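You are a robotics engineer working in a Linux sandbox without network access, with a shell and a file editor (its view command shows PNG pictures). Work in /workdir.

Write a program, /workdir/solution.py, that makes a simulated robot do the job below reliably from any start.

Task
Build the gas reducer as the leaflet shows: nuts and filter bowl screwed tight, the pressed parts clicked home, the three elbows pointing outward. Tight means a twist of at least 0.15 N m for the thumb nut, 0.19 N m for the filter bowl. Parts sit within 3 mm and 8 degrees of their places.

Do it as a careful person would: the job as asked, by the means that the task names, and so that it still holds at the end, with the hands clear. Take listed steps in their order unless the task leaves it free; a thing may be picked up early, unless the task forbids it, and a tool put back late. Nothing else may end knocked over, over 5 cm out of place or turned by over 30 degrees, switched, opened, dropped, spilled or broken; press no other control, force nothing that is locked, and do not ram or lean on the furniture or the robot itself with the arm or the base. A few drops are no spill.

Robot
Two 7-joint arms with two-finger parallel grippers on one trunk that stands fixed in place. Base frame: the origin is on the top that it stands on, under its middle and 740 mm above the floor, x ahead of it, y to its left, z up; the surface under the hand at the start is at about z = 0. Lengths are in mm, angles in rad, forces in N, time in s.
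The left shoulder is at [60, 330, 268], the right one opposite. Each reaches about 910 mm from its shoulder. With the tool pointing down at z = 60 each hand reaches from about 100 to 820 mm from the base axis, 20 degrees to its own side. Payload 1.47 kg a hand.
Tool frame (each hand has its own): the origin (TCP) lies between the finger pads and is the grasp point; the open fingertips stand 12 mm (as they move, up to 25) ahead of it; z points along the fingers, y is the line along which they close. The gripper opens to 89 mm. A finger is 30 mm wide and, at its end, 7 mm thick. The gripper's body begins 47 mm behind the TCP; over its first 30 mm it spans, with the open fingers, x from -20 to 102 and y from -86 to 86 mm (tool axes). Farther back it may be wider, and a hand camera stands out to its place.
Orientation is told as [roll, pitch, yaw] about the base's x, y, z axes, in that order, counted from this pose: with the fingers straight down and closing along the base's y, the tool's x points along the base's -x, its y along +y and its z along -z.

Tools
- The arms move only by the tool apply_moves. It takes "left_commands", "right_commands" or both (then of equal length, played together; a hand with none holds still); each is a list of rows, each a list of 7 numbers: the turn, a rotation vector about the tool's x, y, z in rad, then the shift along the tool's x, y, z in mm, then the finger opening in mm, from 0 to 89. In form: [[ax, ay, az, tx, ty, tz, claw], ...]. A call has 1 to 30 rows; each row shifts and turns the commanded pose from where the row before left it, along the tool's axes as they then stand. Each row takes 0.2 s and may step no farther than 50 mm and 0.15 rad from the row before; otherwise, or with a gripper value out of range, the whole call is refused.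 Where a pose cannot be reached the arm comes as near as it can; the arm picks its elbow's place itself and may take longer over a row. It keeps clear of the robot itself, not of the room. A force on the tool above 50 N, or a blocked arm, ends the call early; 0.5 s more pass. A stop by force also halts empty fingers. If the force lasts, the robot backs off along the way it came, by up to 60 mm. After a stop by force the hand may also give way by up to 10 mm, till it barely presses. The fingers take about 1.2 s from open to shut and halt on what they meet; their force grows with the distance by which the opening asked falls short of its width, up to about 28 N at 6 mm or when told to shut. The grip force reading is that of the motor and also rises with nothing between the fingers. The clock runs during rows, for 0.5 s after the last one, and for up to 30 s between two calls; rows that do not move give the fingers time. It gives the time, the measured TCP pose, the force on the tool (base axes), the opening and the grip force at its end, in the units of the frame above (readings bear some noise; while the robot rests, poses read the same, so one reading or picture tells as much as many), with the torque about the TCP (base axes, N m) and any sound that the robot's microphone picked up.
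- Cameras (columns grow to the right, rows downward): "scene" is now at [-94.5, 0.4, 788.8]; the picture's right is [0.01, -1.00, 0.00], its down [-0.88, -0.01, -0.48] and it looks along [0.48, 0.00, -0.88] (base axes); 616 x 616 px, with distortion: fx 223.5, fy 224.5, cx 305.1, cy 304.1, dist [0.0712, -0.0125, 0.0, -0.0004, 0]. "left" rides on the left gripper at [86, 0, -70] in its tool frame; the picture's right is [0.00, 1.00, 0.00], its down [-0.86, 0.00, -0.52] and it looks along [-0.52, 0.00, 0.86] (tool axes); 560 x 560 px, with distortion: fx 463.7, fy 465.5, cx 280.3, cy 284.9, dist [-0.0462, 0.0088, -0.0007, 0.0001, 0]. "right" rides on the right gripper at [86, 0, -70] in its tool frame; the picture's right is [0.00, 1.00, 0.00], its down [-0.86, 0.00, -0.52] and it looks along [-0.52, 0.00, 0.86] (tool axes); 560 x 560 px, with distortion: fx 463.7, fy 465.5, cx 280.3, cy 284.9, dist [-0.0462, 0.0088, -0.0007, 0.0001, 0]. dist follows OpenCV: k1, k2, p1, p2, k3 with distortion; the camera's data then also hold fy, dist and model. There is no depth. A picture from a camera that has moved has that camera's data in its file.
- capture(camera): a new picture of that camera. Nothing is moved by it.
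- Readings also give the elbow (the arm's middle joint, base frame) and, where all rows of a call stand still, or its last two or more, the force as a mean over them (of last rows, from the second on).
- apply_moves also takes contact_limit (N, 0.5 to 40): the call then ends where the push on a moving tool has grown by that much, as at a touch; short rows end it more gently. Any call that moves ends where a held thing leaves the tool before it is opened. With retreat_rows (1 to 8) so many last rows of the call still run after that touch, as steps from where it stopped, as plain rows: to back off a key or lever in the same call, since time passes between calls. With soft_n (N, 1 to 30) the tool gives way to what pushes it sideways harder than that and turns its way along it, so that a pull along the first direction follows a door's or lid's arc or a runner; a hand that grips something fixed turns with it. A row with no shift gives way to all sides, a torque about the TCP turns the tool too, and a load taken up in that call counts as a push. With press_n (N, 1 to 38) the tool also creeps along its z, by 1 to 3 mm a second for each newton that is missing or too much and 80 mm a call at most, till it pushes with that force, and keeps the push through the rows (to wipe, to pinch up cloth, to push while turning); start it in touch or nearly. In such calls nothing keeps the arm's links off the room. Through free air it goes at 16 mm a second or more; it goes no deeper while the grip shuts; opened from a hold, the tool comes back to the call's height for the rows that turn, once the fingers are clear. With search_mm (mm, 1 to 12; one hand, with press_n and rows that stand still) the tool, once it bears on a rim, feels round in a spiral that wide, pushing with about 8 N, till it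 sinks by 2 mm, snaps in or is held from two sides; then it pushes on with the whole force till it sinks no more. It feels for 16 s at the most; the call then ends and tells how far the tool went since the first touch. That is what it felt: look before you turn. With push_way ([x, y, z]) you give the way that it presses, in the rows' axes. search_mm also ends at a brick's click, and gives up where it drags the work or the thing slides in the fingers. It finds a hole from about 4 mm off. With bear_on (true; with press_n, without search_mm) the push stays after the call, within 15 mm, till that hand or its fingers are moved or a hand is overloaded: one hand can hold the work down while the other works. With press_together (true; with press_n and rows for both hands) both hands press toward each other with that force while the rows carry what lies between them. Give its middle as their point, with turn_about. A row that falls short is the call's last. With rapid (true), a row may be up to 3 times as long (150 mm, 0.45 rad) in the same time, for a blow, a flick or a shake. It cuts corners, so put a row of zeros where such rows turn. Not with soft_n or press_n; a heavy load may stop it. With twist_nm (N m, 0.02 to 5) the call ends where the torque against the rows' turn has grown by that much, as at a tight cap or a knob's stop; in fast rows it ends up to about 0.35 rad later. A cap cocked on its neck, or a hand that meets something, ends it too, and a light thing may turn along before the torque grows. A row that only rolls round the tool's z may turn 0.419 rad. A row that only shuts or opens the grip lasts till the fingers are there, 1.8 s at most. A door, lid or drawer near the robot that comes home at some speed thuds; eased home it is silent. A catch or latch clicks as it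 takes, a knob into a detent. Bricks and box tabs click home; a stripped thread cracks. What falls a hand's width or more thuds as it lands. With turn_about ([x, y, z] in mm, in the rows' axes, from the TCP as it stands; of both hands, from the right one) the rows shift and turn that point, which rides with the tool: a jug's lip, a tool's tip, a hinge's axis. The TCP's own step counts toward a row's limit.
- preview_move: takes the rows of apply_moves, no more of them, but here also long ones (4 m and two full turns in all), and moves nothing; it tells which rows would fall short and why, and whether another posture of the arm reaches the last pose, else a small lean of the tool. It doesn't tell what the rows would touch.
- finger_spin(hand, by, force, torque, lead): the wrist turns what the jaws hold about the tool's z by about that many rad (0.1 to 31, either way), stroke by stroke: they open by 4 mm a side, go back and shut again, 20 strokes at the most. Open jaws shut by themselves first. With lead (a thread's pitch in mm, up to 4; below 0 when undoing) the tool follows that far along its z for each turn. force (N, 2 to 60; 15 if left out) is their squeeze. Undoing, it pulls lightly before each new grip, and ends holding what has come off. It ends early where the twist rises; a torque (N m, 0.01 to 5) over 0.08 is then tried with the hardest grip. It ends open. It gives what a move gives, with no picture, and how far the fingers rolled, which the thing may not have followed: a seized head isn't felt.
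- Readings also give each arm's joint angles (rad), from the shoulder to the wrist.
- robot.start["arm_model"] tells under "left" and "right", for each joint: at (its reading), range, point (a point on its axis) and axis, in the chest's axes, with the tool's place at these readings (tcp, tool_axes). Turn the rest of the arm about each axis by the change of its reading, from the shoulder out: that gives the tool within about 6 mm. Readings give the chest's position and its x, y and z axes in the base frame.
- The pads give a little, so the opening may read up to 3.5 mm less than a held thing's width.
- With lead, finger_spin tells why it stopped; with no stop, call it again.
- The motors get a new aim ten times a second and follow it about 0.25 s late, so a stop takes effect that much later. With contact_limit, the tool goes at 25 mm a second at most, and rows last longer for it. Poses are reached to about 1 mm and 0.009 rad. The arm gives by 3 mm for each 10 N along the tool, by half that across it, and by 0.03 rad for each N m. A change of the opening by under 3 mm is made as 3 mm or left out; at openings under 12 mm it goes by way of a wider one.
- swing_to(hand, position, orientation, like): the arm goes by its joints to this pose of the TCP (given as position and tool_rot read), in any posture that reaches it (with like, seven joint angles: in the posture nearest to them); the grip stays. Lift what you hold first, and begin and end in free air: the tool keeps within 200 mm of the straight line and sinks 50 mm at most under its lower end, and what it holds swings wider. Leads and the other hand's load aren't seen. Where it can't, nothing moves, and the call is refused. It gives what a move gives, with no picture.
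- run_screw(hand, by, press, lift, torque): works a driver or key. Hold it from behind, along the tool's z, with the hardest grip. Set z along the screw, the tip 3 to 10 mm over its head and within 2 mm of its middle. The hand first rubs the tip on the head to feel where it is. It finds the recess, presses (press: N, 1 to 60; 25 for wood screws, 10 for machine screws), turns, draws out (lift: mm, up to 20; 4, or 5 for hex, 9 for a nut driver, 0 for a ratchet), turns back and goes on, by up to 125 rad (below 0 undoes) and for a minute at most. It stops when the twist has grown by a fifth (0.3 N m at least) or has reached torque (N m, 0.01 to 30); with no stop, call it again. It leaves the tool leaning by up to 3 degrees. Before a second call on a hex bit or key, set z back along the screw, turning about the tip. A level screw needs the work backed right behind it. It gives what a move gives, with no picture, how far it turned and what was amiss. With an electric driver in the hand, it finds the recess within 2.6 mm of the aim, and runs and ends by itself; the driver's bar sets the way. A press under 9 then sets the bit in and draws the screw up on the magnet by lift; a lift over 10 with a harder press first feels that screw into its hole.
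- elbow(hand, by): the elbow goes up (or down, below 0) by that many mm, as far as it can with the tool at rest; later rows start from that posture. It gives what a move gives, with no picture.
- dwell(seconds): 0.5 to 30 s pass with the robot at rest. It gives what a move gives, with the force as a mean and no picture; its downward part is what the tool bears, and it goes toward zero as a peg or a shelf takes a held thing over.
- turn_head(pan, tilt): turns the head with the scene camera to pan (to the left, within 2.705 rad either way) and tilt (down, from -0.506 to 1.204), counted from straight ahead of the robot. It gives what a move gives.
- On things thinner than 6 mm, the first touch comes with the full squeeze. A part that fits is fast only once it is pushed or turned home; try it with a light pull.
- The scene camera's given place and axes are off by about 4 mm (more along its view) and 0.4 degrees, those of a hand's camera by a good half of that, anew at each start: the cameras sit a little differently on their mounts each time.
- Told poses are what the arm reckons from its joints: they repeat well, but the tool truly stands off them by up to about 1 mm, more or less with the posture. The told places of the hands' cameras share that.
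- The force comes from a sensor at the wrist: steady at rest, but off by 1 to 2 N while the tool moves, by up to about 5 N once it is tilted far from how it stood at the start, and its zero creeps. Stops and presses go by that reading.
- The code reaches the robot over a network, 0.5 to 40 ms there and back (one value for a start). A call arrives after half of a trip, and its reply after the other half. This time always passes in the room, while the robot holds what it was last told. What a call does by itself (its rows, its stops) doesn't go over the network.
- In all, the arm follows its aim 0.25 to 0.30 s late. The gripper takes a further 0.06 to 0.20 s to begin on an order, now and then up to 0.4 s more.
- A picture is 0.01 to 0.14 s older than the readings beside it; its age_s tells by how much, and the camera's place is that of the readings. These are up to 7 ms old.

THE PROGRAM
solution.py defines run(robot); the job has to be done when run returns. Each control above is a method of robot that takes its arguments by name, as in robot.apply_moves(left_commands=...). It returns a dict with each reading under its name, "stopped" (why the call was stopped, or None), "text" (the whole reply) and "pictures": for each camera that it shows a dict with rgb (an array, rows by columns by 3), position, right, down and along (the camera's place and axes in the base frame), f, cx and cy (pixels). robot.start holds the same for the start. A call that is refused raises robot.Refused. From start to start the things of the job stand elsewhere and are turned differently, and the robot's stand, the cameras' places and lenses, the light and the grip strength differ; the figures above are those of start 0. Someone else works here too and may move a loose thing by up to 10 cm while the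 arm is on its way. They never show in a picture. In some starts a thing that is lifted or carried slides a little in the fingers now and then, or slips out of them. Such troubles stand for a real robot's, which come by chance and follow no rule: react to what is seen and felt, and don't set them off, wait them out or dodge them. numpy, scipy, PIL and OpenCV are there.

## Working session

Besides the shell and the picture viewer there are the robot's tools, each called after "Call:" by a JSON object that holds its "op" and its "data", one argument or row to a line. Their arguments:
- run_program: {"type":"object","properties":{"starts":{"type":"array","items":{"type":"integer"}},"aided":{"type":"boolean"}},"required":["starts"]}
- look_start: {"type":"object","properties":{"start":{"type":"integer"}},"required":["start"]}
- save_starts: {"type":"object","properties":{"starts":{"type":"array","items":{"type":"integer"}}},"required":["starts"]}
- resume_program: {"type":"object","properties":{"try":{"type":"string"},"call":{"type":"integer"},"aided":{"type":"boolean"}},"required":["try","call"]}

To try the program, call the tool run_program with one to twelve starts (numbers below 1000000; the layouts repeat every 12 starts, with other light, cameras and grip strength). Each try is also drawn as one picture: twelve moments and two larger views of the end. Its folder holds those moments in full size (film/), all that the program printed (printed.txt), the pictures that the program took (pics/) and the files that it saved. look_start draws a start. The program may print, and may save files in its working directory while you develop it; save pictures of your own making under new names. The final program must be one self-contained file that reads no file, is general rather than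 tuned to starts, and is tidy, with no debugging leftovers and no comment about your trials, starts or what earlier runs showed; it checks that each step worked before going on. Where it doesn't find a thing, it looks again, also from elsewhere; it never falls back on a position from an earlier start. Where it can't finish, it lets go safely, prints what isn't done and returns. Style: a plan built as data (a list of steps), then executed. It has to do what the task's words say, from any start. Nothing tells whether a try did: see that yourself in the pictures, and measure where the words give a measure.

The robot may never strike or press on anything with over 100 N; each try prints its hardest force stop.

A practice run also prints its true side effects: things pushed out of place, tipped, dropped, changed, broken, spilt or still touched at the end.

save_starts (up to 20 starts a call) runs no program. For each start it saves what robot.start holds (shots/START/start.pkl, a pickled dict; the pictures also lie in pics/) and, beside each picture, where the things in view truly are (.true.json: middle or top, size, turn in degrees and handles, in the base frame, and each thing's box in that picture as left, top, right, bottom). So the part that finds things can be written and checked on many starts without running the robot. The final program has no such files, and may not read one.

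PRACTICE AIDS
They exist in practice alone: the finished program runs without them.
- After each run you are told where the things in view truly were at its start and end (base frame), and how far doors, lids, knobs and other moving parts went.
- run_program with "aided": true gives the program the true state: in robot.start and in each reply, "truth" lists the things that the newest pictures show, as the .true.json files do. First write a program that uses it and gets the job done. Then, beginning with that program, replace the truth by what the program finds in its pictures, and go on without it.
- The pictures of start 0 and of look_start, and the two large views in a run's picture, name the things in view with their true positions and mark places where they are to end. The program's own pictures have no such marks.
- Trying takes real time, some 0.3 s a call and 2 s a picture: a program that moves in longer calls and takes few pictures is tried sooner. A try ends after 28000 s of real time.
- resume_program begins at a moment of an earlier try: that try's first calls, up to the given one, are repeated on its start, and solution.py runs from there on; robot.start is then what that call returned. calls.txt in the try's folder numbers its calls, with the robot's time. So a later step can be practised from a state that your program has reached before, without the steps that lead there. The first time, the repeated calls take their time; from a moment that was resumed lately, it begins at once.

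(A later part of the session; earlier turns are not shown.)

```bash
cd /workdir; cat dev/src/20_view.py dev/src/30_models.py
```

```text
# ---------------------------------------------------------------- pictures

LENS_PLACE = vec(86, 0, -70)
LENS_WAY = unit(vec(-0.52, 0, 0.86))
LENS_TILT = angle_between(LENS_WAY, EZ)
TONES = np.array([(1 / 3, 1 / 3, 1 / 3), (1.5, -1.5, 0), (0.5, 0.5, -1)], np.float32)  # lightness, red, yellow

# Each colour runs from shade to glare through these tints (see View.tints).
COLOURS = {
    "wood": [(-1.1, 0.02, 0.03), (0, 0, 0), (0.25, -0.02, -0.03)],
    "brass": [(-1.9, 0.25, 0.6), (-1, 0.22, 0.85), (-0.6, 0.07, 0.48), (0.2, 0.05, 0.44), (0.45, -0.13, 0.2),
              (0.55, -0.16, -0.2)],
    "yellow": [(-0.5, 0.1, 1.2), (0, 0.06, 1.1), (0.1, 0.05, 0.8), (0.3, 0, 0.5)],
    "green": [(-1.2, -0.45, 0.1), (-0.4, -0.66, 0.12), (0, -0.4, -0.08)],
    "red": [(-1.3, 0.6, -0.15), (-0.7, 0.8, -0.12), (-0.6, 0.6, -0.18), (-0.2, 0.4, -0.2)],
    "orange": [(-1.3, 0.5, 0.5), (-0.8, 0.33, 0.2), (0.1, 0.3, 0.18), (0.4, 0.08, 0.06)],
    "blue": [(-1.7, -0.35, -0.5), (-0.7, -0.52, -0.65), (-0.6, -0.36, -0.48), (-0.1, -0.3, -0.42)],
    "grey": [(-0.9, -0.14, -0.23), (0.55, -0.17, -0.26)],
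    "black": [(-2.1, -0.1, -0.17), (-0.7, -0.15, -0.27)],
    "slate": [(-1.4, -0.16, -0.26), (-0.3, -0.19, -0.3)],
    "white": [(-0.2, -0.13, -0.19), (0.5, -0.14, -0.22)],
}
TINT_SPREAD, TINT_LEAST, TINT_MOST = vec(0.36, 0.06, 0.09), vec(-2.6, -1, -0.9), vec(1, 1.2, 1.7)


def tint_cells(tints):
    cells = (np.clip(tints, TINT_LEAST, TINT_MOST) - TINT_LEAST) * (3 / TINT_SPREAD)
    return tuple(np.moveaxis(cells.round().astype(np.int16), -1, 0))


@lru_cache(maxsize=None)
def likeness_table(colour):
    line = np.array(COLOURS[colour], float)
    elsewhere = np.ones(np.add(tint_cells(TINT_MOST), 1), bool)
    elsewhere[tint_cells(spread(line[:-1], line[1:], 0.01)[0])] = False
    return np.exp(-(ndimage.distance_transform_edt(elsewhere) / 5) ** 3).astype(np.float32)


def viewpoint(target, distance, yaw, tilt=LENS_TILT):
    """The tool pose from which the hand's camera has the target in the middle of its picture."""
    R = attitude(yaw, tilt)
    return Pose(target - R @ (LENS_PLACE + LENS_WAY * distance), R)


@dataclass
class Mount:
    """How a camera truly sits, in the frame in which it is told to sit, and how it shows the table's wood."""
    error: Pose = field(default_factory=Pose)
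    wood: tuple = (5.0, 0.16, 0.28)


class View:
    def __init__(self, picture, mount, tool=None, opening=None):
        self.rgb = np.ascontiguousarray(picture["rgb"], np.uint8)
        u, _, v = np.linalg.svd(np.array([picture[name] for name in ("right", "down", "along")], float).T)
        self.told = Pose(picture["position"], u @ v)
        self.focal = vec(picture["f"], picture.get("fy", picture["f"]))
        self.centre = vec(picture["cx"], picture["cy"])
        self.dist = np.array(picture.get("dist", np.zeros(5)), float)
        self.size = vec(*self.rgb.shape[1::-1])
        self.mount, self.tool, self.opening = mount, tool, opening

    @property
    def pose(self):
        return self.told @ self.mount.error

    def pixels(self, local):
        depth = np.maximum(local[..., 2], 1.0)
        x, y = np.clip(local[..., 0] / depth, -1.6, 1.6), np.clip(local[..., 1] / depth, -1.6, 1.6)
        k1, k2, p1, p2, k3 = self.dist
        r = x * x + y * y
        gain = 1 + r * (k1 + r * (k2 + r * k3))
        bent = (x * gain + 2 * p1 * x * y + p2 * (r + 2 * x * x), y * gain + p1 * (r + 2 * y * y) + 2 * p2 * x * y)
        return np.stack(bent, -1) * self.focal + self.centre

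    def project(self, points):
        return self.pixels(self.pose.inv(points))

    def rays(self, pixels):
        ideal = (np.asarray(pixels, float).reshape(-1, 1, 2) - self.centre) / self.focal
        flat = cv2.undistortPoints(ideal, np.eye(3), self.dist)[:, 0]
        return unit(np.c_[flat, np.ones(len(flat))]) @ self.pose.R.T

    def on_level(self, pixels, height=0.0):
        rays, eye = self.rays(pixels), self.pose.p
        return eye + rays * ((height - eye[2]) / np.minimum(rays[:, 2:], -1e-3))

    @cached_property
    def soft(self):
        return cv2.GaussianBlur(self.rgb.astype(np.float32), (0, 0), 0.6)

    @cached_property
    def tints(self):
        """Lightness, red over green and green over blue: logarithms, counted from those of the table's wood."""
        red, green, blue = np.log(cv2.GaussianBlur(self.soft, (0, 0), 0.6) + 8).transpose(2, 0, 1)
        tints = np.dstack([green, red - green, green - blue])
        wooden = (np.abs(tints - (5.0, 0.16, 0.28)) < (0.7, 0.1, 0.1)).all(2)
        if wooden.mean() > 0.08:
            self.mount.wood = np.median(tints[wooden], axis=0)
        return tint_cells(tints - self.mount.wood)

    def likeness(self, colour):
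        return likeness_table(colour)[self.tints]

    def covered(self, pieces, margin):
        """A mask of the pixels within the margin of any of the (piece, pose) pairs."""
        mask = np.zeros(self.rgb.shape[:2], np.uint8)
        for piece, pose in pieces:
            local = (self.pose.inv @ pose)(piece.dots)
            local = local[(np.abs(local[:, :2]) < 1.6 * local[:, 2:]).all(1)]
            if len(local) > 2:
                cv2.fillConvexPoly(mask, cv2.convexHull(self.pixels(local).round().astype(np.int32)), 1)
        return cv2.dilate(mask, np.ones((2 * margin + 1,) * 2)) > 0

    @property
    def fingers(self):
        return [(finger_shape(round(self.opening * 2) / 2, 0.9), self.tool)] if self.tool else []

    def sample(self, image, pixels):
        if not pixels.size:
            return np.zeros(pixels.shape[:-1] + image.shape[2:])
        flat = pixels.reshape(-1, pixels.shape[-2], 2).astype(np.float32)
        values = cv2.remap(image, flat, None, cv2.INTER_LINEAR, borderMode=cv2.BORDER_REPLICATE)
        return values.reshape(pixels.shape[:-1] + image.shape[2:])

    def sees(self, points, things=()):
        """Which points are in the picture and hidden neither by the fingers nor by the (shape, pose) pairs."""
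        pixels = self.project(points)
        seen = ((pixels > 3) & (pixels < self.size - 4)).all(1) & (self.pose.inv(points)[:, 2] > 20)
        for shape, pose in [*things, *self.fingers]:
            back = pose.inv
            seen[seen] = ~shape.hides(back(self.pose.p), back(points[seen]))
        return seen

    def contour(self, shape, pose, others=()):
        """The indices of the shape's edge points that show as an outline or a crease."""
        sight = unit(pose.inv(self.pose.p) - shape.points)
        left, right = (sight * shape.left).sum(1) > 0, (sight * shape.right).sum(1) > 0
        picks = np.flatnonzero((left != right) | (shape.sharp & left))
        return picks[self.sees(pose(shape.points[picks]), [(shape, pose), *others])]

    def edge_profiles(self, points, ways, reach):
        """The strength of the picture's edges across each projected edge point, in steps of half a pixel."""
        pixels = self.project(points)
        along = self.project(points + ways * 0.1) - pixels
        scale = np.linalg.norm(along, axis=1) * 10
        along = unit(along)
        across = along[:, ::-1] * (-1, 1)
        offsets = np.arange(-round(reach * 2) - 2, round(reach * 2) + 3) / 2
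        lines = pixels[:, None] + across[:, None] * offsets[:, None]
        rgb = sum(self.sample(self.soft, lines + along[:, None] * s) for s in (-1.3, 0, 1.3)) / 3
        level = ndimage.uniform_filter1d(rgb, 15, axis=1, mode="nearest")[:, 1:-1] + 18
        change = ((rgb[:, 2:] - rgb[:, :-2]) / level) @ TONES.T
        return pixels, across, scale, offsets[1:-1], np.linalg.norm(change, axis=2)

    def match(self, shape, pose, picks, reach):
        """Pairs the picked edge points with the likeliest edge of the picture within reach."""
        points = shape.points[picks]
        pixels, across, scale, offsets, strength = self.edge_profiles(pose(points), shape.ways[picks] @ pose.R.T, reach)
        before, here, after = strength[:, :-2], strength[:, 1:-1], strength[:, 2:]
        liking = np.sqrt(here) * ((here >= before) & (here > after)) * np.exp(-(offsets[1:-1] / reach) ** 2)
        rows, best = np.arange(len(points)), liking.argmax(1)
        a, b, c = before[rows, best], here[rows, best], after[rows, best]
        shift = offsets[1:-1][best] + np.clip(0.25 * (a - c) / np.minimum(a - 2 * b + c, -1e-9), -0.25, 0.25)
        trust = np.clip((b - 0.015) / 0.06, 0, 1) * (liking[rows, best] > 0)
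        return Matches(self, points, pixels + across * shift[:, None], across, trust, shape.lengths[picks] * scale)


@dataclass
class Matches:
    view: View
    points: np.ndarray
    pixels: np.ndarray
    across: np.ndarray
    trust: np.ndarray
    lengths: np.ndarray

    def misses(self, pose, error):
        local = ((self.view.pose @ error).inv @ pose)(self.points)
        return ((self.view.pixels(local) - self.pixels) * self.across).sum(1)


@dataclass
class Fit:
    pose: Pose
    score: float
    shown: float


def fit(shape, pose, views, freedom, reaches=(8, 5, 3, 2), others=(), axes=None, mount=None):
    """Lays the shape's edges on those of the pictures.

    freedom is how far the pose is expected to be off: three shifts and three turns along the given axes.
    With mount, that camera's place on the hand is corrected as well. The score is the share of edges found.
    """
    axes = np.eye(3) if axes is None else axes
    sigma = np.r_[freedom, (3, 3, 3, 0.005, 0.005, 0.005) if mount else np.zeros(6)]
    free = np.flatnonzero(sigma)
    total = np.zeros(len(free))

    def moved(step):
        d = np.zeros(12)
        d[free] = step * sigma[free]
        there = pose.turned(axes @ d[3:6], pose(shape.middle)).shifted(axes @ d[:3])
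        return there, Pose(d[6:9], turn(d[9:]))

    def misses(step):
        return np.concatenate([m.misses(*moved(step)) for m in matches])

    for reach in reaches:
        picks = [view.contour(shape, pose, others) for view in views]
        if sum(map(len, picks)) < 6:
            return Fit(pose, 0.0, 0.0)
        for _ in range(2):
            matches = [view.match(shape, pose, pick, reach) for view, pick in zip(views, picks)]
            trust, lengths = (np.concatenate([getattr(m, name) for m in matches]) for name in ("trust", "lengths"))
            step = np.zeros(len(free))
            left = miss = misses(step)
            if not len(free):
                break
            J = np.stack([misses(row * 1e-3) - miss for row in np.eye(len(free))], 1) / 1e-3
            for _ in range(4):
                weight = 0.1 * trust * lengths / (1 + (left / (0.3 * reach)) ** 2) ** 2
                step = -np.linalg.solve((J.T * weight) @ J + np.eye(len(free)), (J.T * weight) @ miss + total)
                left = miss + J @ step
            total += step
            pose, error = moved(step)
            if mount:
                mount.error = mount.error @ error
    return Fit(pose, float((trust * lengths * np.exp(-(left / 1.4) ** 2)).sum() / lengths.sum()), float(lengths.sum()))


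# ---------------------------------------------------------------- what stands on the table

# The body's frame: origin on the table under the middle of its rim, x toward the leaflet, y toward the filter.
STUDS = [(38.8, 38.8), (-38.8, -38.8), (-38.8, 38.8), (38.8, -38.8)]
INLET_PORT, SENSOR_PORT, GAS_PORT = (71.75, 18.8), (71.75, -18.8), (-71.7, 0.0)
WATER_PORTS = [(21.9, -79.6), (-21.9, -79.6)]
VALVE_SEAT, FORKS, FILTER_POST = (0.0, 16.9), (0.0, -12.0), (0.0, 87.4)
PLATE_TOP, PORT_TOP, RIM_TOP = 6.4, 40.8, 58.5

BODY = Shape(
    brick("blue", -91.5, 91.5, -111.4, 121.3, 0, PLATE_TOP),
    *(rod("grey", 8, PLATE_TOP, 12, x, y, drawn=False) for x in (-79, 79) for y in (-99, 109)),
    rod("grey", 44, PLATE_TOP, 29.5, drawn=False),
    lathe("grey", [(0, 30), (47.65, 30), (47.65, RIM_TOP), (38.2, RIM_TOP), (36.7, 57), (36.7, 53.75),
                   (30.7, 53.75), (30.7, 30.1), (0, 30.1)]),
    *(rod("grey", 10.35, PLATE_TOP, RIM_TOP, *stud) for stud in STUDS),
    *(rod("grey", 2.9, RIM_TOP, 72, *stud, bevel=1) for stud in STUDS),
    *(brick("grey", 7.05 * side, 12.9 * side, -19.9, -4.1, 30.1, 45.8, drawn=False) for side in (-1, 1)),
    *(brick("grey", 7.05 * side, 12.9 * side, y, y + 3.4, 45.8, 52.6) for side in (-1, 1) for y in (-19.9, -7.5)),
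    lathe("brass", [(11.85, 30.1), (11.85, 35.7), (7.7, 35.7), (6.45, 34.2), (6.45, 30.1)], *VALVE_SEAT),
    *(lathe("grey", [(11.15, 29), (11.15, PORT_TOP), (7.15, PORT_TOP), (5.85, 39.2), (5.85, 29)], *port)
      for port in (INLET_PORT, SENSOR_PORT, GAS_PORT, *WATER_PORTS)),
    *(brick("grey", *sides, PLATE_TOP, 29, drawn=False) for sides in
      ((-34.35, 34.35, -91.5, -35), (-83.2, -35, -12.7, 12.7), (35, 84.7, -30.9, 30.9), (-18.4, 18.4, 35, 87.4))),
    brick("brass", -8, 8, 107, 119, 10, 26, drawn=False),
    rod("grey", 20.95, PLATE_TOP, 32, *FILTER_POST),
    rod("brass", 14.6, 32, 37.8, *FILTER_POST, bevel=1),
    rod("grey", 3.75, 37.8, 75.5, *FILTER_POST, bevel=1.3),
    spacing=3)

BLOCK_TOP = 14.0
BLOCK_HOLES = [(25.8, 0), (-25.8, 0), (25.8, 57.3), (-25.8, 57.3), (-25.8, -57.3)]
BLOCK = Shape(brick("slate", -51.6, 51.6, -90, 90, 0, BLOCK_TOP),
              *(lathe("slate", [(8, BLOCK_TOP), (5.85, BLOCK_TOP), (5.85, 5)], *hole) for hole in BLOCK_HOLES),
              spacing=3)

LEAFLET = Shape(wedge("white", 0, 150, 210, 0, 262), spacing=7)

ARM_FOOT = Shape(rod("white", 66, 0, 15), rod("white", 52, 15, 200), rod("white", 95, 200, 330),
                 brick("white", -95, 0, -25, 25, 0, 60), spacing=6)
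ARM_LINK = Shape(lathe("white", [(80 * np.sin(a), -80 * np.cos(a)) for a in yaws(12)[:7]], sides=12), spacing=15)
HEAD_POLE = Shape(rod("grey", 51, 0, 60), rod("slate", 34, 60, 85), brick("slate", -35, 74, -27, 27, 85, 120),
                  rod("slate", 26, 0, 420).at(Pose((5, 0, 110), turn(EY * -0.35))), spacing=5)

ALONG_X, ALONG_Y = turn(EY * np.pi / 2), turn(EX * np.pi / 2)


def stem(colour):
    return lathe(colour, [(0, 0), (4.3, 0), (5.4, 1.1), (5.4, 9)])


def elbow(colour, barb):
    return Shape(stem(colour), rod(colour, 9.1, 9, 32.9, bevel=2.2),
                 rod(colour, barb, 6, 30.2, bevel=0.8).at(Pose((0, 0, 22.8), ALONG_X)))


@dataclass
class Pinch:
    """Where the pads may close on a part: round its middle, along way (or any way across a round part)."""
    middle: tuple
    width: float
    depth: float  # how far the pads may reach past the middle
    way: tuple = None
    aside: float = 0.0  # how far from the pads' centre line the part is to sit


@dataclass(eq=False)
class Kind:
    """A sort of part. Its frame is that of the assembly: z up, origin in the middle of the underside."""
    name: str
    shape: Shape
    pinches: list
    folds: int = 0  # how often it looks the same in one turn about z; 0 for a round part
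    lies: bool = False  # whether it is likelier to lie than to stand

    @cached_property
    def rests(self):
        """The turns in which it can lie on a table, one for each steady side."""
        planes = ConvexHull(self.shape.corners).equations
        centre = self.shape.weight_centre
        heights = -planes @ np.r_[centre, 1]
        feet = centre + planes[:, :3] * heights[:, None]
        steady = (np.c_[feet, np.ones(len(feet))] @ planes.T).max(1) < 0.01
        downs = []
        for down in planes[steady, :3][np.argsort(heights[steady])]:
            if self.folds != 1:
                down = turn(EZ * (wrap(heading(down), 2 * np.pi / (self.folds or 1e6)) - heading(down))) @ down
            if all(angle_between(down, other) > 0.5 for other in downs):
                downs.append(down)
        return [swing(down, -EZ) if down[2] < 0.9999 else DOWN for down in downs]

    def usual(self, rest):
        return abs(rest[2, 2]) < 0.3 and abs(rest[2, 0]) < (0.5 if self.folds else 2) if self.lies else rest[2, 2] > 0.99


BUNG = Kind("inlet bung", Shape(stem("yellow"), rod("yellow", 8.75, 9, 24, bevel=1)),
            [Pinch((0, 0, 17), 17.5, 6.5), Pinch((0, 0, 12), 24, 6, (0, 0, 1))], lies=True)
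SENSOR = Kind("temperature sensor",
              Shape(stem("brass"), rod("brass", 8.6, 9, 15), rod("green", 7.8, 15, 34.8, bevel=1.2)),
              [Pinch((0, 0, 27), 15.6, 6.5), Pinch((0, 0, 17.4), 34.8, 6, (0, 0, 1))], lies=True)
PIN = Kind("valve pin", Shape(rod("black", 5.85, 0, 2), rod("brass", 5.85, 2, 14.5, bevel=1)),
           [Pinch((0, 0, 11), 11.7, 3.8), Pinch((0, 0, 11), 11.7, 3.8, aside=4.6)])
LEVER = Kind("valve lever", Shape(brick("orange", -7.9, 36, -5.1, 5.1, 0, 7.5),
                                  rod("grey", 2.2, -13.8, 13.8).at(Pose((0, 0, 2.6), ALONG_Y))),
             [Pinch((24, 0, 4.5), 10.2, 3.3, (0, 1, 0)), Pinch((14.05, 0, 4.5), 43.9, 3.3, (1, 0, 0))], folds=1)
DIAPHRAGM = Kind("diaphragm", Shape(lathe("red", [(0, 0), (35.75, 0), (35.75, 2.2), (21.6, 2.2)]),
                                    rod("grey", 21.6, 2.2, 4), rod("grey", 8.35, 4, 22, bevel=1.5)),
                 [Pinch((0, 0, 15), 16.7, 7)])
SPRING = Kind("main spring", Shape(tube("blue", 9.3, 12.15, 0, 29.7)), [Pinch((0, 0, 21), 24.3, 9)])
SPRING_SEAT = Kind("spring seat", Shape(rod("brass", 7.8, 0, 5), rod("brass", 12.4, 5, 14, bevel=1.1)),
                   [Pinch((0, 0, 10), 24.9, 4.5)])
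COVER = Kind("cover", Shape(lathe("grey", [(0, 0), (46.8, 0), (46.8, 6.3), (31.7, 6.3), (18.6, 17), (18.6, 43),
                                           (17.6, 44), (0, 44)]), rod("brass", 6.8, 44, 53, bevel=1),
                            *(tube("grey", 3.45, 10.2, 0, 6.3, *stud) for stud in STUDS),
                            *(wedge("grey", -45, -18, 1.3, 6.3, 22).at(flat_pose(0, 0, 0, yaw)) for yaw in yaws(4))),
             [Pinch((0, 0, 33), 37.4, 12, way) for way in ((1, 1, 0), (1, -1, 0))], folds=4)
NUT = Kind("thumb nut", Shape(lathe("brass", [(3.1, 6), (3.1, 0), (6.2, 0), (6.2, 2.9), (9.3, 2.9), (10.05, 3.7),
                                              (10.05, 12.4), (9.3, 13.2), (3.1, 13.2), (3.1, 6)])),
           [Pinch((0, 0, 9), 20.1, 4.8)])
CAP = Kind("adjuster cap", Shape(lathe("red", [(0, 9), (7.2, 9), (7.2, 0), (10.3, 0), (10.3, 11.9), (9, 13.2),
                                               (0, 13.2)])), [Pinch((0, 0, 8), 20.7, 5.5)])
ELEMENT = Kind("filter element", Shape(tube("grey", 4.6, 11.8, 0, 1.5), lathe("brass", [(11.5, 1.5), (11.5, 24.5)]),
                                       tube("grey", 4.6, 11.8, 24.5, 26)), [Pinch((0, 0, 18), 23.8, 8)])
MAGNET = Kind("ring magnet", Shape(tube("black", 4.6, 10.4, 0, 10)), [Pinch((0, 0, 6), 20.7, 4.3)])
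BOWL = Kind("filter bowl", Shape(lathe("brass", [(0, 46), (15.2, 46), (15.2, 0), (18.75, 0), (18.75, 48.1),
                                                 (16.85, 50), (0, 50)])), [Pinch((0, 0, 37), 37.5, 12)], lies=True)
GAS_ELBOW, WATER_ELBOW = (
    Kind(name, elbow(colour, barb), [Pinch((0, 0, 24), 18.2, 10, (0, 1, 0)), Pinch((10.55, 0, 23.5), 39.3, 7, (1, 0, 0))],
         folds=1, lies=True) for name, colour, barb in (("gas elbow", "brass", 5.35), ("water elbow", "black", 6.65)))
KINDS = (BUNG, SENSOR, PIN, LEVER, DIAPHRAGM, SPRING, SPRING_SEAT, COVER, NUT, CAP, ELEMENT, MAGNET, BOWL,
         GAS_ELBOW, WATER_ELBOW)
```

```bash
cd /workdir; cat dev/src/35_scan.py dev/src/40_motion.py
```

```text
# ---------------------------------------------------------------- finding things in a picture

@dataclass(eq=False)
class Part:
    kind: Kind
    pose: Pose
    odds: dict = field(default_factory=dict)  # how well each kind matches what was seen, 1 for the best
    whole: bool = True
    view: View = None

    @property
    def thing(self):
        return self.kind.shape, self.pose

    @property
    def middle(self):
        return self.pose(self.kind.shape.middle)

    def overlaps(self, other):
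        return norm((self.middle - other.middle)[:2]) < 0.6 * (self.kind.shape.radius + other.kind.shape.radius)


def pieces_of(things):
    return [(piece, pose) for shape, pose in things for piece in shape.pieces]


def table_outline(view):
    """The corners of the wooden top."""
    grid = np.stack(np.meshgrid(np.arange(-300, 1100, 5), np.arange(-1200, 1200, 5), 0.0), -1)[:, :, 0]
    wood = ndimage.binary_opening(view.sample(view.likeness("wood"), view.project(grid)) > 0.6, iterations=3)
    labels, count = ndimage.label(wood)
    if not count:
        return None
    largest = labels == np.bincount(labels[wood]).argmax()
    return cv2.boxPoints(cv2.minAreaRect(grid[largest][:, :2].astype(np.float32)))


def floor_under(point, fixtures):
    """The height of what a loose part at this point lies on."""
    for shape, pose in fixtures:
        ground = shape.pieces[0].corners.reshape(-1, 3)
        x, y, _ = pose.inv(point)
        if shape in (BODY, BLOCK) and (ground.min(0)[:2] < (x, y)).all() and ((x, y) < ground.max(0)[:2]).all():
            return float(ground[:, 2].max())
    return 0.0


def refit(kind, pose, views, reaches, others=(), rocking=0.0):
    """Fits a part that rests on something; with rocking it may also stand higher, lower or aslant."""
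    spins = kind.folds or abs(pose.axis[2]) < 0.98
    freedom = (5, 5, rocking * 20, rocking, rocking, 0.2 if spins else 0)
    return fit(kind.shape, pose, views, freedom, reaches, others)


class Scan:
    """A picture set against what is known to be in it; screens hide the table, fixtures may have parts on them."""

    def __init__(self, view, outline, screens, fixtures=()):
        self.view, self.fixtures = view, list(fixtures)
        self.open = self.on_table(outline) & ~view.covered(pieces_of([*screens, *view.fingers]), 6 if view.tool else 2)
        self.open[[0, -1]] = self.open[:, [0, -1]] = False
        self.backdrop = view.likeness("wood")
        pieces = pieces_of(fixtures)
        for colour in {piece.colour for piece, _ in pieces}:
            there = view.covered([(piece, pose) for piece, pose in pieces if piece.colour == colour], 3)
            alike = ("grey", "black", "white", colour)
            self.backdrop = np.maximum(self.backdrop, there * np.minimum(sum(map(view.likeness, alike)), 1))
        self.gain = lru_cache(maxsize=None)(self.gain)

    def on_table(self, outline):
        columns, rows = (np.arange(1.5, size, 4) for size in self.view.size)
        points = self.view.on_level(np.stack(np.meshgrid(columns, rows), -1))[:, :2] - outline.mean(0)
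        sides = np.diff(outline[:3], axis=0)
        inside = (np.abs(points @ unit(sides).T) < np.linalg.norm(sides, axis=1) / 2 - 12).all(1)
        return np.kron(inside.reshape(len(rows), -1), np.ones((4, 4), bool))

    def shows(self, points, margin=4):
        """Which points are in plain sight, with so many pixels to spare."""
        room = cv2.distanceTransform(self.open.astype(np.uint8), cv2.DIST_L2, 3)
        return (self.view.sample(room, self.view.project(points)) > margin) & self.view.sees(points, self.fixtures)

    def gain(self, colour):
        """How much better this colour accounts for each pixel than what is known."""
        return (0.8 * self.view.likeness(colour) + 0.2 - self.backdrop) * self.open

    def placings(self, shape, turns, near, reach, floor=0.0):
        """For each turn of the shape: the area that it accounts for at best within reach, and its pose there."""
        view = self.view
        points, normals, colours, _ = shape.patches
        centre, eye = view.project(near[None])[0], view.pose.p
        cell = shape.spacing * 1.3
        step = cell * view.focal[0] / view.pose.inv(vec(*near[:2], shape.half[2]))[2]
        half, slide = int(shape.radius * 1.5 / cell) + 1, int(reach / cell) + 1
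        offsets = np.arange(-half - slide, half + slide + 1) * step
        grid = np.stack(np.meshgrid(offsets, offsets), -1) + centre
        gains = [sum(view.sample(self.gain(colour), grid + np.multiply(shift, step)) / 4
                     for shift in itertools.product((-0.25, 0.25), repeat=2)) for colour in shape.palette]
        for R in turns:
            height = shape.resting(R, near, floor)(shape.middle)[2]
            pose = shape.resting(R, eye + (near - eye) * (height - eye[2]) / (near[2] - eye[2]), floor)
            facing = ((pose.inv(eye) - points) * normals).sum(1) > 0
            local = (view.pose.inv @ pose)(points[facing])
            order = np.argsort(-local[:, 2])
            i, j = np.clip(((view.pixels(local[order]) - centre) / step).round().astype(int) + half, 0, 2 * half).T
            stamp = np.full((2 * half + 1,) * 2, -1)
            stamp[j, i] = colours[facing][order]
            areas = sum(cv2.matchTemplate(gain, np.float32(stamp == k), cv2.TM_CCORR) for k, gain in enumerate(gains))
            _, area, _, place = cv2.minMaxLoc(areas)
            middle = view.on_level(centre + np.subtract(place, slide) * step, height)[0]
            yield area * cell ** 2, shape.resting(R, middle, floor)

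    def worth(self, shape, pose):
        """The area that the shape accounts for in this pose, and the area that it shows."""
        points, normals, colours, areas = shape.patches
        areas = areas * (unit(pose.inv(self.view.pose.p) - points) * normals).sum(1)
        shown = areas > 0
        shown[shown] = self.view.sees(pose(points[shown]), [(shape, pose), *self.fixtures])
        pixels = self.view.project(pose(points[shown]))
        gains = sum(self.view.sample(self.gain(name), pixels) * (colours[shown] == k)
                    for k, name in enumerate(shape.palette))
        return float(gains @ areas[shown]), float(areas[shown].sum())

    def locate(self, shape, places):
        """The fit of a large thing that stands roughly square to the robot and near one of the places."""
        turns = [turn(EZ * yaw) for yaw in np.linspace(-0.6, 0.6, 13)]
        hits = [max(self.placings(shape, turns[::3], place, 110), key=first) for place in places]
        fits = []
        for _, pose in sorted(hits, key=first)[-6:]:
            area, pose = max(self.placings(shape, turns, pose(shape.middle), 40), key=first)
            found = fit(shape, pose, [self.view], (15, 15, 0, 0, 0, 0.1), (5, 3, 2))
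            fits.append((area * found.score ** 2, found))
        return max(fits, key=first)[1]

    def identify(self, blob, kinds):
        """The part that best accounts for a patch of pixels, if any does."""
        view = self.view
        pixels = np.argwhere(blob)[:, ::-1]
        near = view.on_level(pixels.mean(0), 10)[0]
        floor = floor_under(near, self.fixtures)
        scale = view.focal[0] / view.pose.inv(near)[2]
        area, reach = len(pixels) / scale ** 2, np.ptp(pixels, axis=0).max() / scale / 2 + 6
        hits = []
        for kind in kinds:
            alike = np.max([self.gain(colour)[blob] for colour in kind.shape.palette], 0).mean()
            if alike < 0.33 or kind.shape.radius ** 2 > 6 * area:
                continue
            for rest in kind.rests:
                count = 1 if abs(rest[2, 2]) > 0.99 and not kind.folds else 24
                turns = [turn(EZ * yaw) @ rest for yaw in yaws(count)[:6 if kind.folds * rest[2, 2] > 3.9 else None]]
                usual = rest is kind.rests[0] if kind.lies else rest[2, 2] > 0.99
                found = sorted(self.placings(kind.shape, turns, near, reach, floor), key=first, reverse=True)
                other_way = [hit for hit in found if norm(rotvec(hit[1].R.T @ found[0][1].R)) > 2.5]
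                hits += [(worth * (1 if usual else 0.88), kind, pose, usual) for worth, pose in found[:1] + other_way[:1]]
        hits.sort(key=first, reverse=True)
        fits = []
        for rough, kind, pose, usual in hits[:8]:
            if rough > max(0.72 * hits[0][0], 25):
                found = refit(kind, pose, [view], (2 + 2 * scale, 2 + scale, 2), self.fixtures)
                worth, shown = self.worth(kind.shape, found.pose)
                if worth > 0.3 * shown and found.score > 0.25:
                    fits.append((worth * (0.3 + found.score) * (1 if usual else 0.88), kind, found.pose))
        if not fits:
            return None
        best, kind, pose = max(fits, key=first)
        odds = {other: worth / best for worth, other, _ in sorted(fits, key=first)}
        return Part(kind, pose, odds, bool(self.open[ndimage.binary_dilation(blob, iterations=4)].all()))

    def parts(self, kinds):
        colours = {colour for kind in kinds for colour in kind.shape.palette}
        strange = cv2.GaussianBlur(np.max([self.gain(colour) for colour in colours], 0), (0, 0), 1.2)
        left, found = strange > 0.3, []
        least = 25 * (self.view.focal[0] / self.view.pose.p[2]) ** 2
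        for _ in range(30):
            labels, count = ndimage.label(left)
            sizes = np.bincount(labels[left], minlength=1)
            if sizes.max() < least:
                break
            blob = labels == sizes.argmax()
            part = self.identify(blob, kinds)
            taken = self.view.covered(pieces_of([part.thing]), 3) if part else blob
            if part and (taken & blob).any():
                found.append(part)
                for colour in colours:
                    self.gain(colour)[taken] = 0
            left &= ~(taken if (taken & blob).any() else blob)
        return found


# ---------------------------------------------------------------- the hand and what it must not meet

TRAVEL_HEIGHT = 62.0  # over the tallest loose part, wherever it may have been put


class Trouble(Exception):
    """A step did not go as meant; it may be tried again."""


def tip_reach(opening):
    """How far the fingertips stand ahead of the TCP."""
    return float(np.sqrt(55.0 ** 2 - (opening / 2 - 9) ** 2) - 30.0)


@lru_cache(maxsize=64)
def hand_balls(opening):
    """Balls (x, y, z, radius) in the tool frame that outline the hand."""
    tip, half = tip_reach(opening), opening / 2
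    balls = []
    for side in (-1, 1):
        balls += [(x, side * (half + 3.3), tip - back, 3.4)
                  for x in np.linspace(-11.8, 11.8, 7) for back in (3.2, 7, 12, 19, 27, 36)]
        balls += [(x, side * (half + 9), tip - back, 3.3) for x in (-5, 0, 5) for back in (14, 21, 29, 37)]
        balls += [(x, side * (half + 11), tip - 47, 7) for x in (-9, 0, 9)]
        balls += [(0, side * (half + out), tip - back, 9) for out, back in ((24, 61), (40, 71), (32, 86))]
    balls += [(0, y, z, r) for z, r, wide in ((-70, 24, 29), (-95, 31, 22), (-125, 38, 10)) for y in (-wide, 0, wide)]
    balls += [(-44, y, z, 15) for y in (-7, 7) for z in (-92, -110)]
    balls += [(95, 0, -85, 20), (72, 0, -102, 12), (52, 0, -115, 12), (0, 0, -160, 41), (0, 0, -200, 44)]
    return np.array(balls, float)


def placed(balls, *poses):
    return np.vstack([np.c_[pose(balls[:, :3]), balls[:, 3]] for pose in poses])


def clearance(balls, things, enough=20.0):
    """The least gap between the balls and any of the (shape, pose) pairs, counted up to enough."""
    gap = enough
    for shape, pose in things:
        local = (balls[:, :3] - pose.p) @ pose.R
        near = (np.abs(local - shape.middle) - shape.half).max(1) < balls[:, 3] + gap
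        if near.any():
            distances, _ = shape.tree.query(local[near], distance_upper_bound=balls[near, 3].max() + gap)
            gap = min(gap, float((distances - balls[near, 3]).min()))
    return gap


def lowest(balls):
    return float((balls[:, 2] - balls[:, 3]).min())


# ---------------------------------------------------------------- arms

def straight(a, b, step=45.0, angle=0.14):
    """Poses from a (left out) to b, each within one row of the one before."""
    about = rotvec(a.R.T @ b.R)
    count = int(max(1, np.ceil(norm(b.p - a.p) / step), np.ceil(norm(about) / angle)))
    return [Pose(a.p + (b.p - a.p) * t, a.R @ turn(about * t)) for t in np.arange(1, count + 1) / count]


def through(poses, **limits):
    return [pose for a, b in zip(poses, poses[1:]) for pose in straight(a, b, **limits)]


class Chain:
    """The arm's kinematics. Like the arm itself, it follows a path with the least joint motion."""

    def __init__(self, model, chest):
        self.zero = np.array(model["at"], float)
        self.range = np.array(model["range"], float)
        self.points = chest(model["point"])
        self.axes = unit(np.array(model["axis"], float) @ chest.R.T)
        self.tool = chest @ Pose(model["tcp"], np.array(model["tool_axes"]).T)
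        self.foot = self.points[0] * (1, 1, 0)

    def forward(self, q):
        R, t = np.eye(3), np.zeros(3)
        points, axes = np.empty((7, 3)), np.empty((7, 3))
        for i in range(7):
            points[i], axes[i] = R @ self.points[i] + t, R @ self.axes[i]
            R = R @ turn(self.axes[i] * (q[i] - self.zero[i]))
            t = points[i] - R @ self.points[i]
        return Pose(t, R) @ self.tool, points, axes

    def solve(self, q, goal, tidy=0):
        """Joints near q that reach the goal; for the first tidy rounds the elbow is also drawn upright."""
        for i in range(tidy + 12):
            tool, points, axes = self.forward(q)
            error = np.r_[(goal.p - tool.p) / 1000, cv2.Rodrigues(goal.R @ tool.R.T)[0].ravel()]
            if i >= tidy and norm(error) < 3e-4:
                return q
            J = np.r_[np.cross(axes, tool.p - points).T / 1000, axes.T]
            wish = -0.3 * q * (0, 0, 1, 0, 0, 0, 0) * (i < tidy)
            step = wish + J.T @ np.linalg.solve(J @ J.T + 1e-5 * np.eye(6), error - J @ wish)
            q = q + step * min(1.0, 0.5 / max(norm(step), 1e-9))
        return None

    def slack(self, q):
        """How far the joints are from their limits, the arm from stretched, and the wrist from over the shoulder."""
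        wrist = self.forward(q)[1][5] - self.foot
        return min(*(q - self.range[:, 0]), *(self.range[:, 1] - q), q[3] - 0.45, (norm(wrist[:2]) - 100) / 300)

    def follow(self, q, poses):
        """The joints along a path, or None where it runs into a limit."""
        track, least = [], min(0.04, self.slack(q) - 0.005)
        for pose in poses:
            before, q = q, self.solve(q, pose)
            if q is None or np.abs(q - before).max() > 0.7 or self.slack(q) < least:
                return None
            track.append(q)
        return track

    def keeps_clear(self, track, things):
        balls = []
        for q in track:
            elbow, wrist, flange = self.forward(q)[1][[3, 5, 6]]
            balls += [(*point, 72) for point in np.linspace(elbow, wrist, 5)] + [(*flange, 55)]
        return lowest(np.array(balls)) > 15 and clearance(np.array(balls), things, 6) > 5

    def reaches(self, pose, things):
        """Whether the pose can be had with the elbow up."""
        out = pose((0, 0, -190)) - self.foot
        if not 150 < norm(out[:2]) < 730:
            return False
        q = vec(heading(out), 0.2, 0, 2.0, 0, 1.0, self.polar(pose)[5] - np.pi)
        q[[0, 6]] *= self.axes[0, 2], -self.axes[0, 2]
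        q = self.solve(q, pose, tidy=8)
        return q is not None and self.slack(q) > 0.06 and self.keeps_clear([q], things)

    def polar(self, pose):
        """Radius, bearing and height about the arm's foot; then the tool's lean and roll from that bearing."""
        out = pose.p - self.foot
        bearing = heading(out)
        R = turn(-EZ * bearing) @ pose.R
        lean = swing(-EZ, R[:, 2])
        roll = Pose(R=lean.T @ R).yaw % (2 * np.pi)
        return vec(norm(out[:2]), bearing, out[2], *rotvec(lean)[:2], roll)

    def from_polar(self, values):
        radius, bearing, height, lean_x, lean_y, roll = values
        B = turn(EZ * bearing)
        return Pose(self.foot + B @ vec(radius, 0, height), B @ turn((lean_x, lean_y, 0)) @ attitude(roll))

    def crowding(self, poses):
        """By how much the hand comes nearer to the other arm or to the head's pole than the robot likes."""
        palms = np.array([pose((15, 0, -90))[:2] for pose in poses])
        posts = ((self.foot[:2] * (1, -1), 215), (np.zeros(2), 150))
        return np.array([max(0.0, room - np.linalg.norm(palms - post, axis=1).min()) for post, room in posts])

    def arcs(self, start, goal, laps):
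        """Ways round the arm's foot from start to goal, the low and short ones first."""
        a, b = self.polar(start), self.polar(goal)
        b[5] += 2 * np.pi * laps
        courses = [[a, b]]
        for rise in (0, 50, 110, 200):
            over_a, over_b = a.copy(), b.copy()
            over_a[2] = over_b[2] = max(a[2], b[2]) + rise
            ring = [np.r_[340, over_a[1:]], np.r_[340, over_b[1:]]]
            courses += [[a, over_a, over_b, b], [a, *ring, b], [a, over_a, *ring, over_b, b]]
        for stations in courses:
            poses = [start]
            for u, v in zip(stations, stations[1:]):
                d = v - u
                length = norm((d[0], d[1] * max(u[0], v[0]), d[2]))
                count = int(np.ceil(max(length / 44, norm((d[3], d[4], d[5] + d[1])) / 0.125) - 0.01))
                poses += [self.from_polar(u + d * (i + 1) / count) for i in range(count)]
            yield through(poses) or [goal]


class Arm:
    def __init__(self, robot, side):
        self.robot, self.side = robot, side
        start = robot.start
        chest = Pose(start["chest position"], np.array(start["chest axes"]).T)
        self.chain = Chain(start["arm_model"][side], chest)
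        self.sign = float(np.sign(self.chain.foot[1]))
        self.mount = Mount()
        self.load = None  # the part in the fingers, with its pose in the tool frame
        self.clicks = 0
        self.note(start)
        self.claw = min(89.0, self.width)

    def note(self, reply):
        def read(name):
            return np.array(reply[f"{self.side}_{name}"], float)
        self.pose = Pose(read("position"), Rotation.from_euler("xyz", read("tool_rot")).as_matrix() @ DOWN)
        self.q, self.force, self.width = read("joint angles"), read("wrist_force"), float(read("grip_width"))
        self.aim = self.pose  # the commanded pose, from which rows count
        self.clicks += "click" in reply.get("text", "").lower()
        if "left the tool" in (reply.get("stopped") or ""):
            self.load = None
        return reply

    def rows(self, poses):
        steps = [a.inv @ b for a, b in zip([self.aim] + poses, poses)]
        return [[*map(float, rotvec(step.R)), *map(float, step.p), float(self.claw)] for step in steps]

    def send(self, rows, **options):
        for i in range(0, len(rows), 30):
            aim, batch = self.aim, rows[i:i + 30]
            for row in batch:
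                aim = aim @ Pose(row[3:6], turn(row[:3]))
            reply = self.note(self.robot.apply_moves(**{f"{self.side}_commands": batch}, **options))
            if reply["stopped"] or "out of reach" in reply["text"]:
                break
            if np.any([row[:6] for row in batch[-2:]]):
                self.aim = aim
        return reply

    def still(self, count):
        return [[0.0] * 6 + [float(self.claw)]] * count

    def line(self, goal, step=45.0, rest=0, **options):
        return self.send(self.rows(straight(self.aim, goal, step)) + self.still(rest), **options)

    def rise(self, by, rest=0):
        return self.line(self.aim.raised(by), step=15, rest=rest)

    def feel(self, goal):
        """Creeps toward the goal and tells whether a touch stopped it."""
        return bool(self.line(goal, step=1.2, contact_limit=3)["stopped"])

    def grip(self, opening):
        self.claw = float(np.clip(opening, 0, 89))
        return self.send(self.still(3))

    def look(self):
        picture = self.robot.capture(camera=self.side)["pictures"][self.side]
        return View(picture, self.mount, self.pose, self.width)

    def links(self, with_hand=True):
        """The arm as a row of (shape, pose) pairs."""
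        joints = np.vstack([self.chain.forward(self.q)[1][[1, 2, 3, 5, 6]], self.pose((0, 0, -60))])
        joints = joints if with_hand else joints[:3]
        return [(ARM_LINK, Pose(point)) for point in np.r_[joints, spread(joints[:-1], joints[1:], 60)[0]]]

    def outline(self):
        balls = np.vstack([hand_balls(opening) for opening in {round(self.width), round(max(self.width, self.claw))}])
        return np.r_[balls, placed(self.load.kind.shape.balls, self.load.pose)] if self.load else balls

    def permits(self, *legs):
        """Asks the robot whether it would keep clear of itself on these legs of a path."""
        legs = [leg for leg in legs if leg]
        stride = sum(map(len, legs)) // (30 - len(legs)) + 1
        poses = [pose for leg in legs for pose in leg[::-stride][::-1]]
        try:
            reply = self.robot.preview_move(**{f"{self.side}_commands": self.rows(poses)})
        except self.robot.Refused:
            return False
        return "fall short" not in reply["text"]

    def routes(self, goal, things, then=(), start=None, outline=None):
        """Clear ways to the goal, each with its straight sequel through the poses in then and the last joints."""
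        pose, q = start or (self.aim, self.q)
        outline = self.outline() if outline is None else outline
        ends = placed(outline, pose, goal)
        room, height = clearance(ends, things, 16) - 1.5, min(lowest(ends) - 2, TRAVEL_HEIGHT)
        onward, crowding = through([goal, *then]), self.chain.crowding([pose, goal]) + 4
        roll = self.chain.polar(goal)[5] - self.chain.polar(pose)[5]
        for laps in (0, -np.sign(roll)):
            for path in self.chain.arcs(pose, goal, laps):
                if (self.chain.crowding(path) > crowding).any():
                    continue
                swept = placed(outline, *through([pose] + path, step=14))
                if lowest(swept) < height or clearance(swept, things, room + 0.1) < room:
                    continue
                track = self.chain.follow(q, path + onward)
                if track and self.chain.keeps_clear(track[::-2], things):
                    yield path, onward, track[-1]
                elif laps:
                    break

    def route(self, goal, things, then=(), tries=12):
        ways = itertools.islice(self.routes(goal, things, then), tries)
        return next((path for path, onward, _ in ways if self.permits(path, onward)), None)

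    def travel(self, path, rest=2):
        reply = self.send(self.rows(path) + self.still(rest))
        if reply["stopped"]:
            raise Trouble(f"the {self.side} arm was stopped: {reply['stopped']}")
        if norm(self.pose.p - path[-1].p) > 12 or norm(rotvec(self.pose.R.T @ path[-1].R)) > 0.08:
            raise Trouble(f"the {self.side} arm fell short")

    def tidy_elbow(self):
        """Brings the elbow back upright where it has drifted."""
        like = self.chain.solve(self.q, self.pose, tidy=40)
        if like is None or self.chain.slack(like) < 0.05 or np.abs(like - self.q).max() < 0.3:
            return
        angles = Rotation.from_matrix(self.pose.R @ DOWN).as_euler("xyz")
        try:
            self.note(self.robot.swing_to(hand=self.side, position=self.pose.p.tolist(),
                                          orientation=angles.tolist(), like=like.tolist()))
        except self.robot.Refused:
            pass
```

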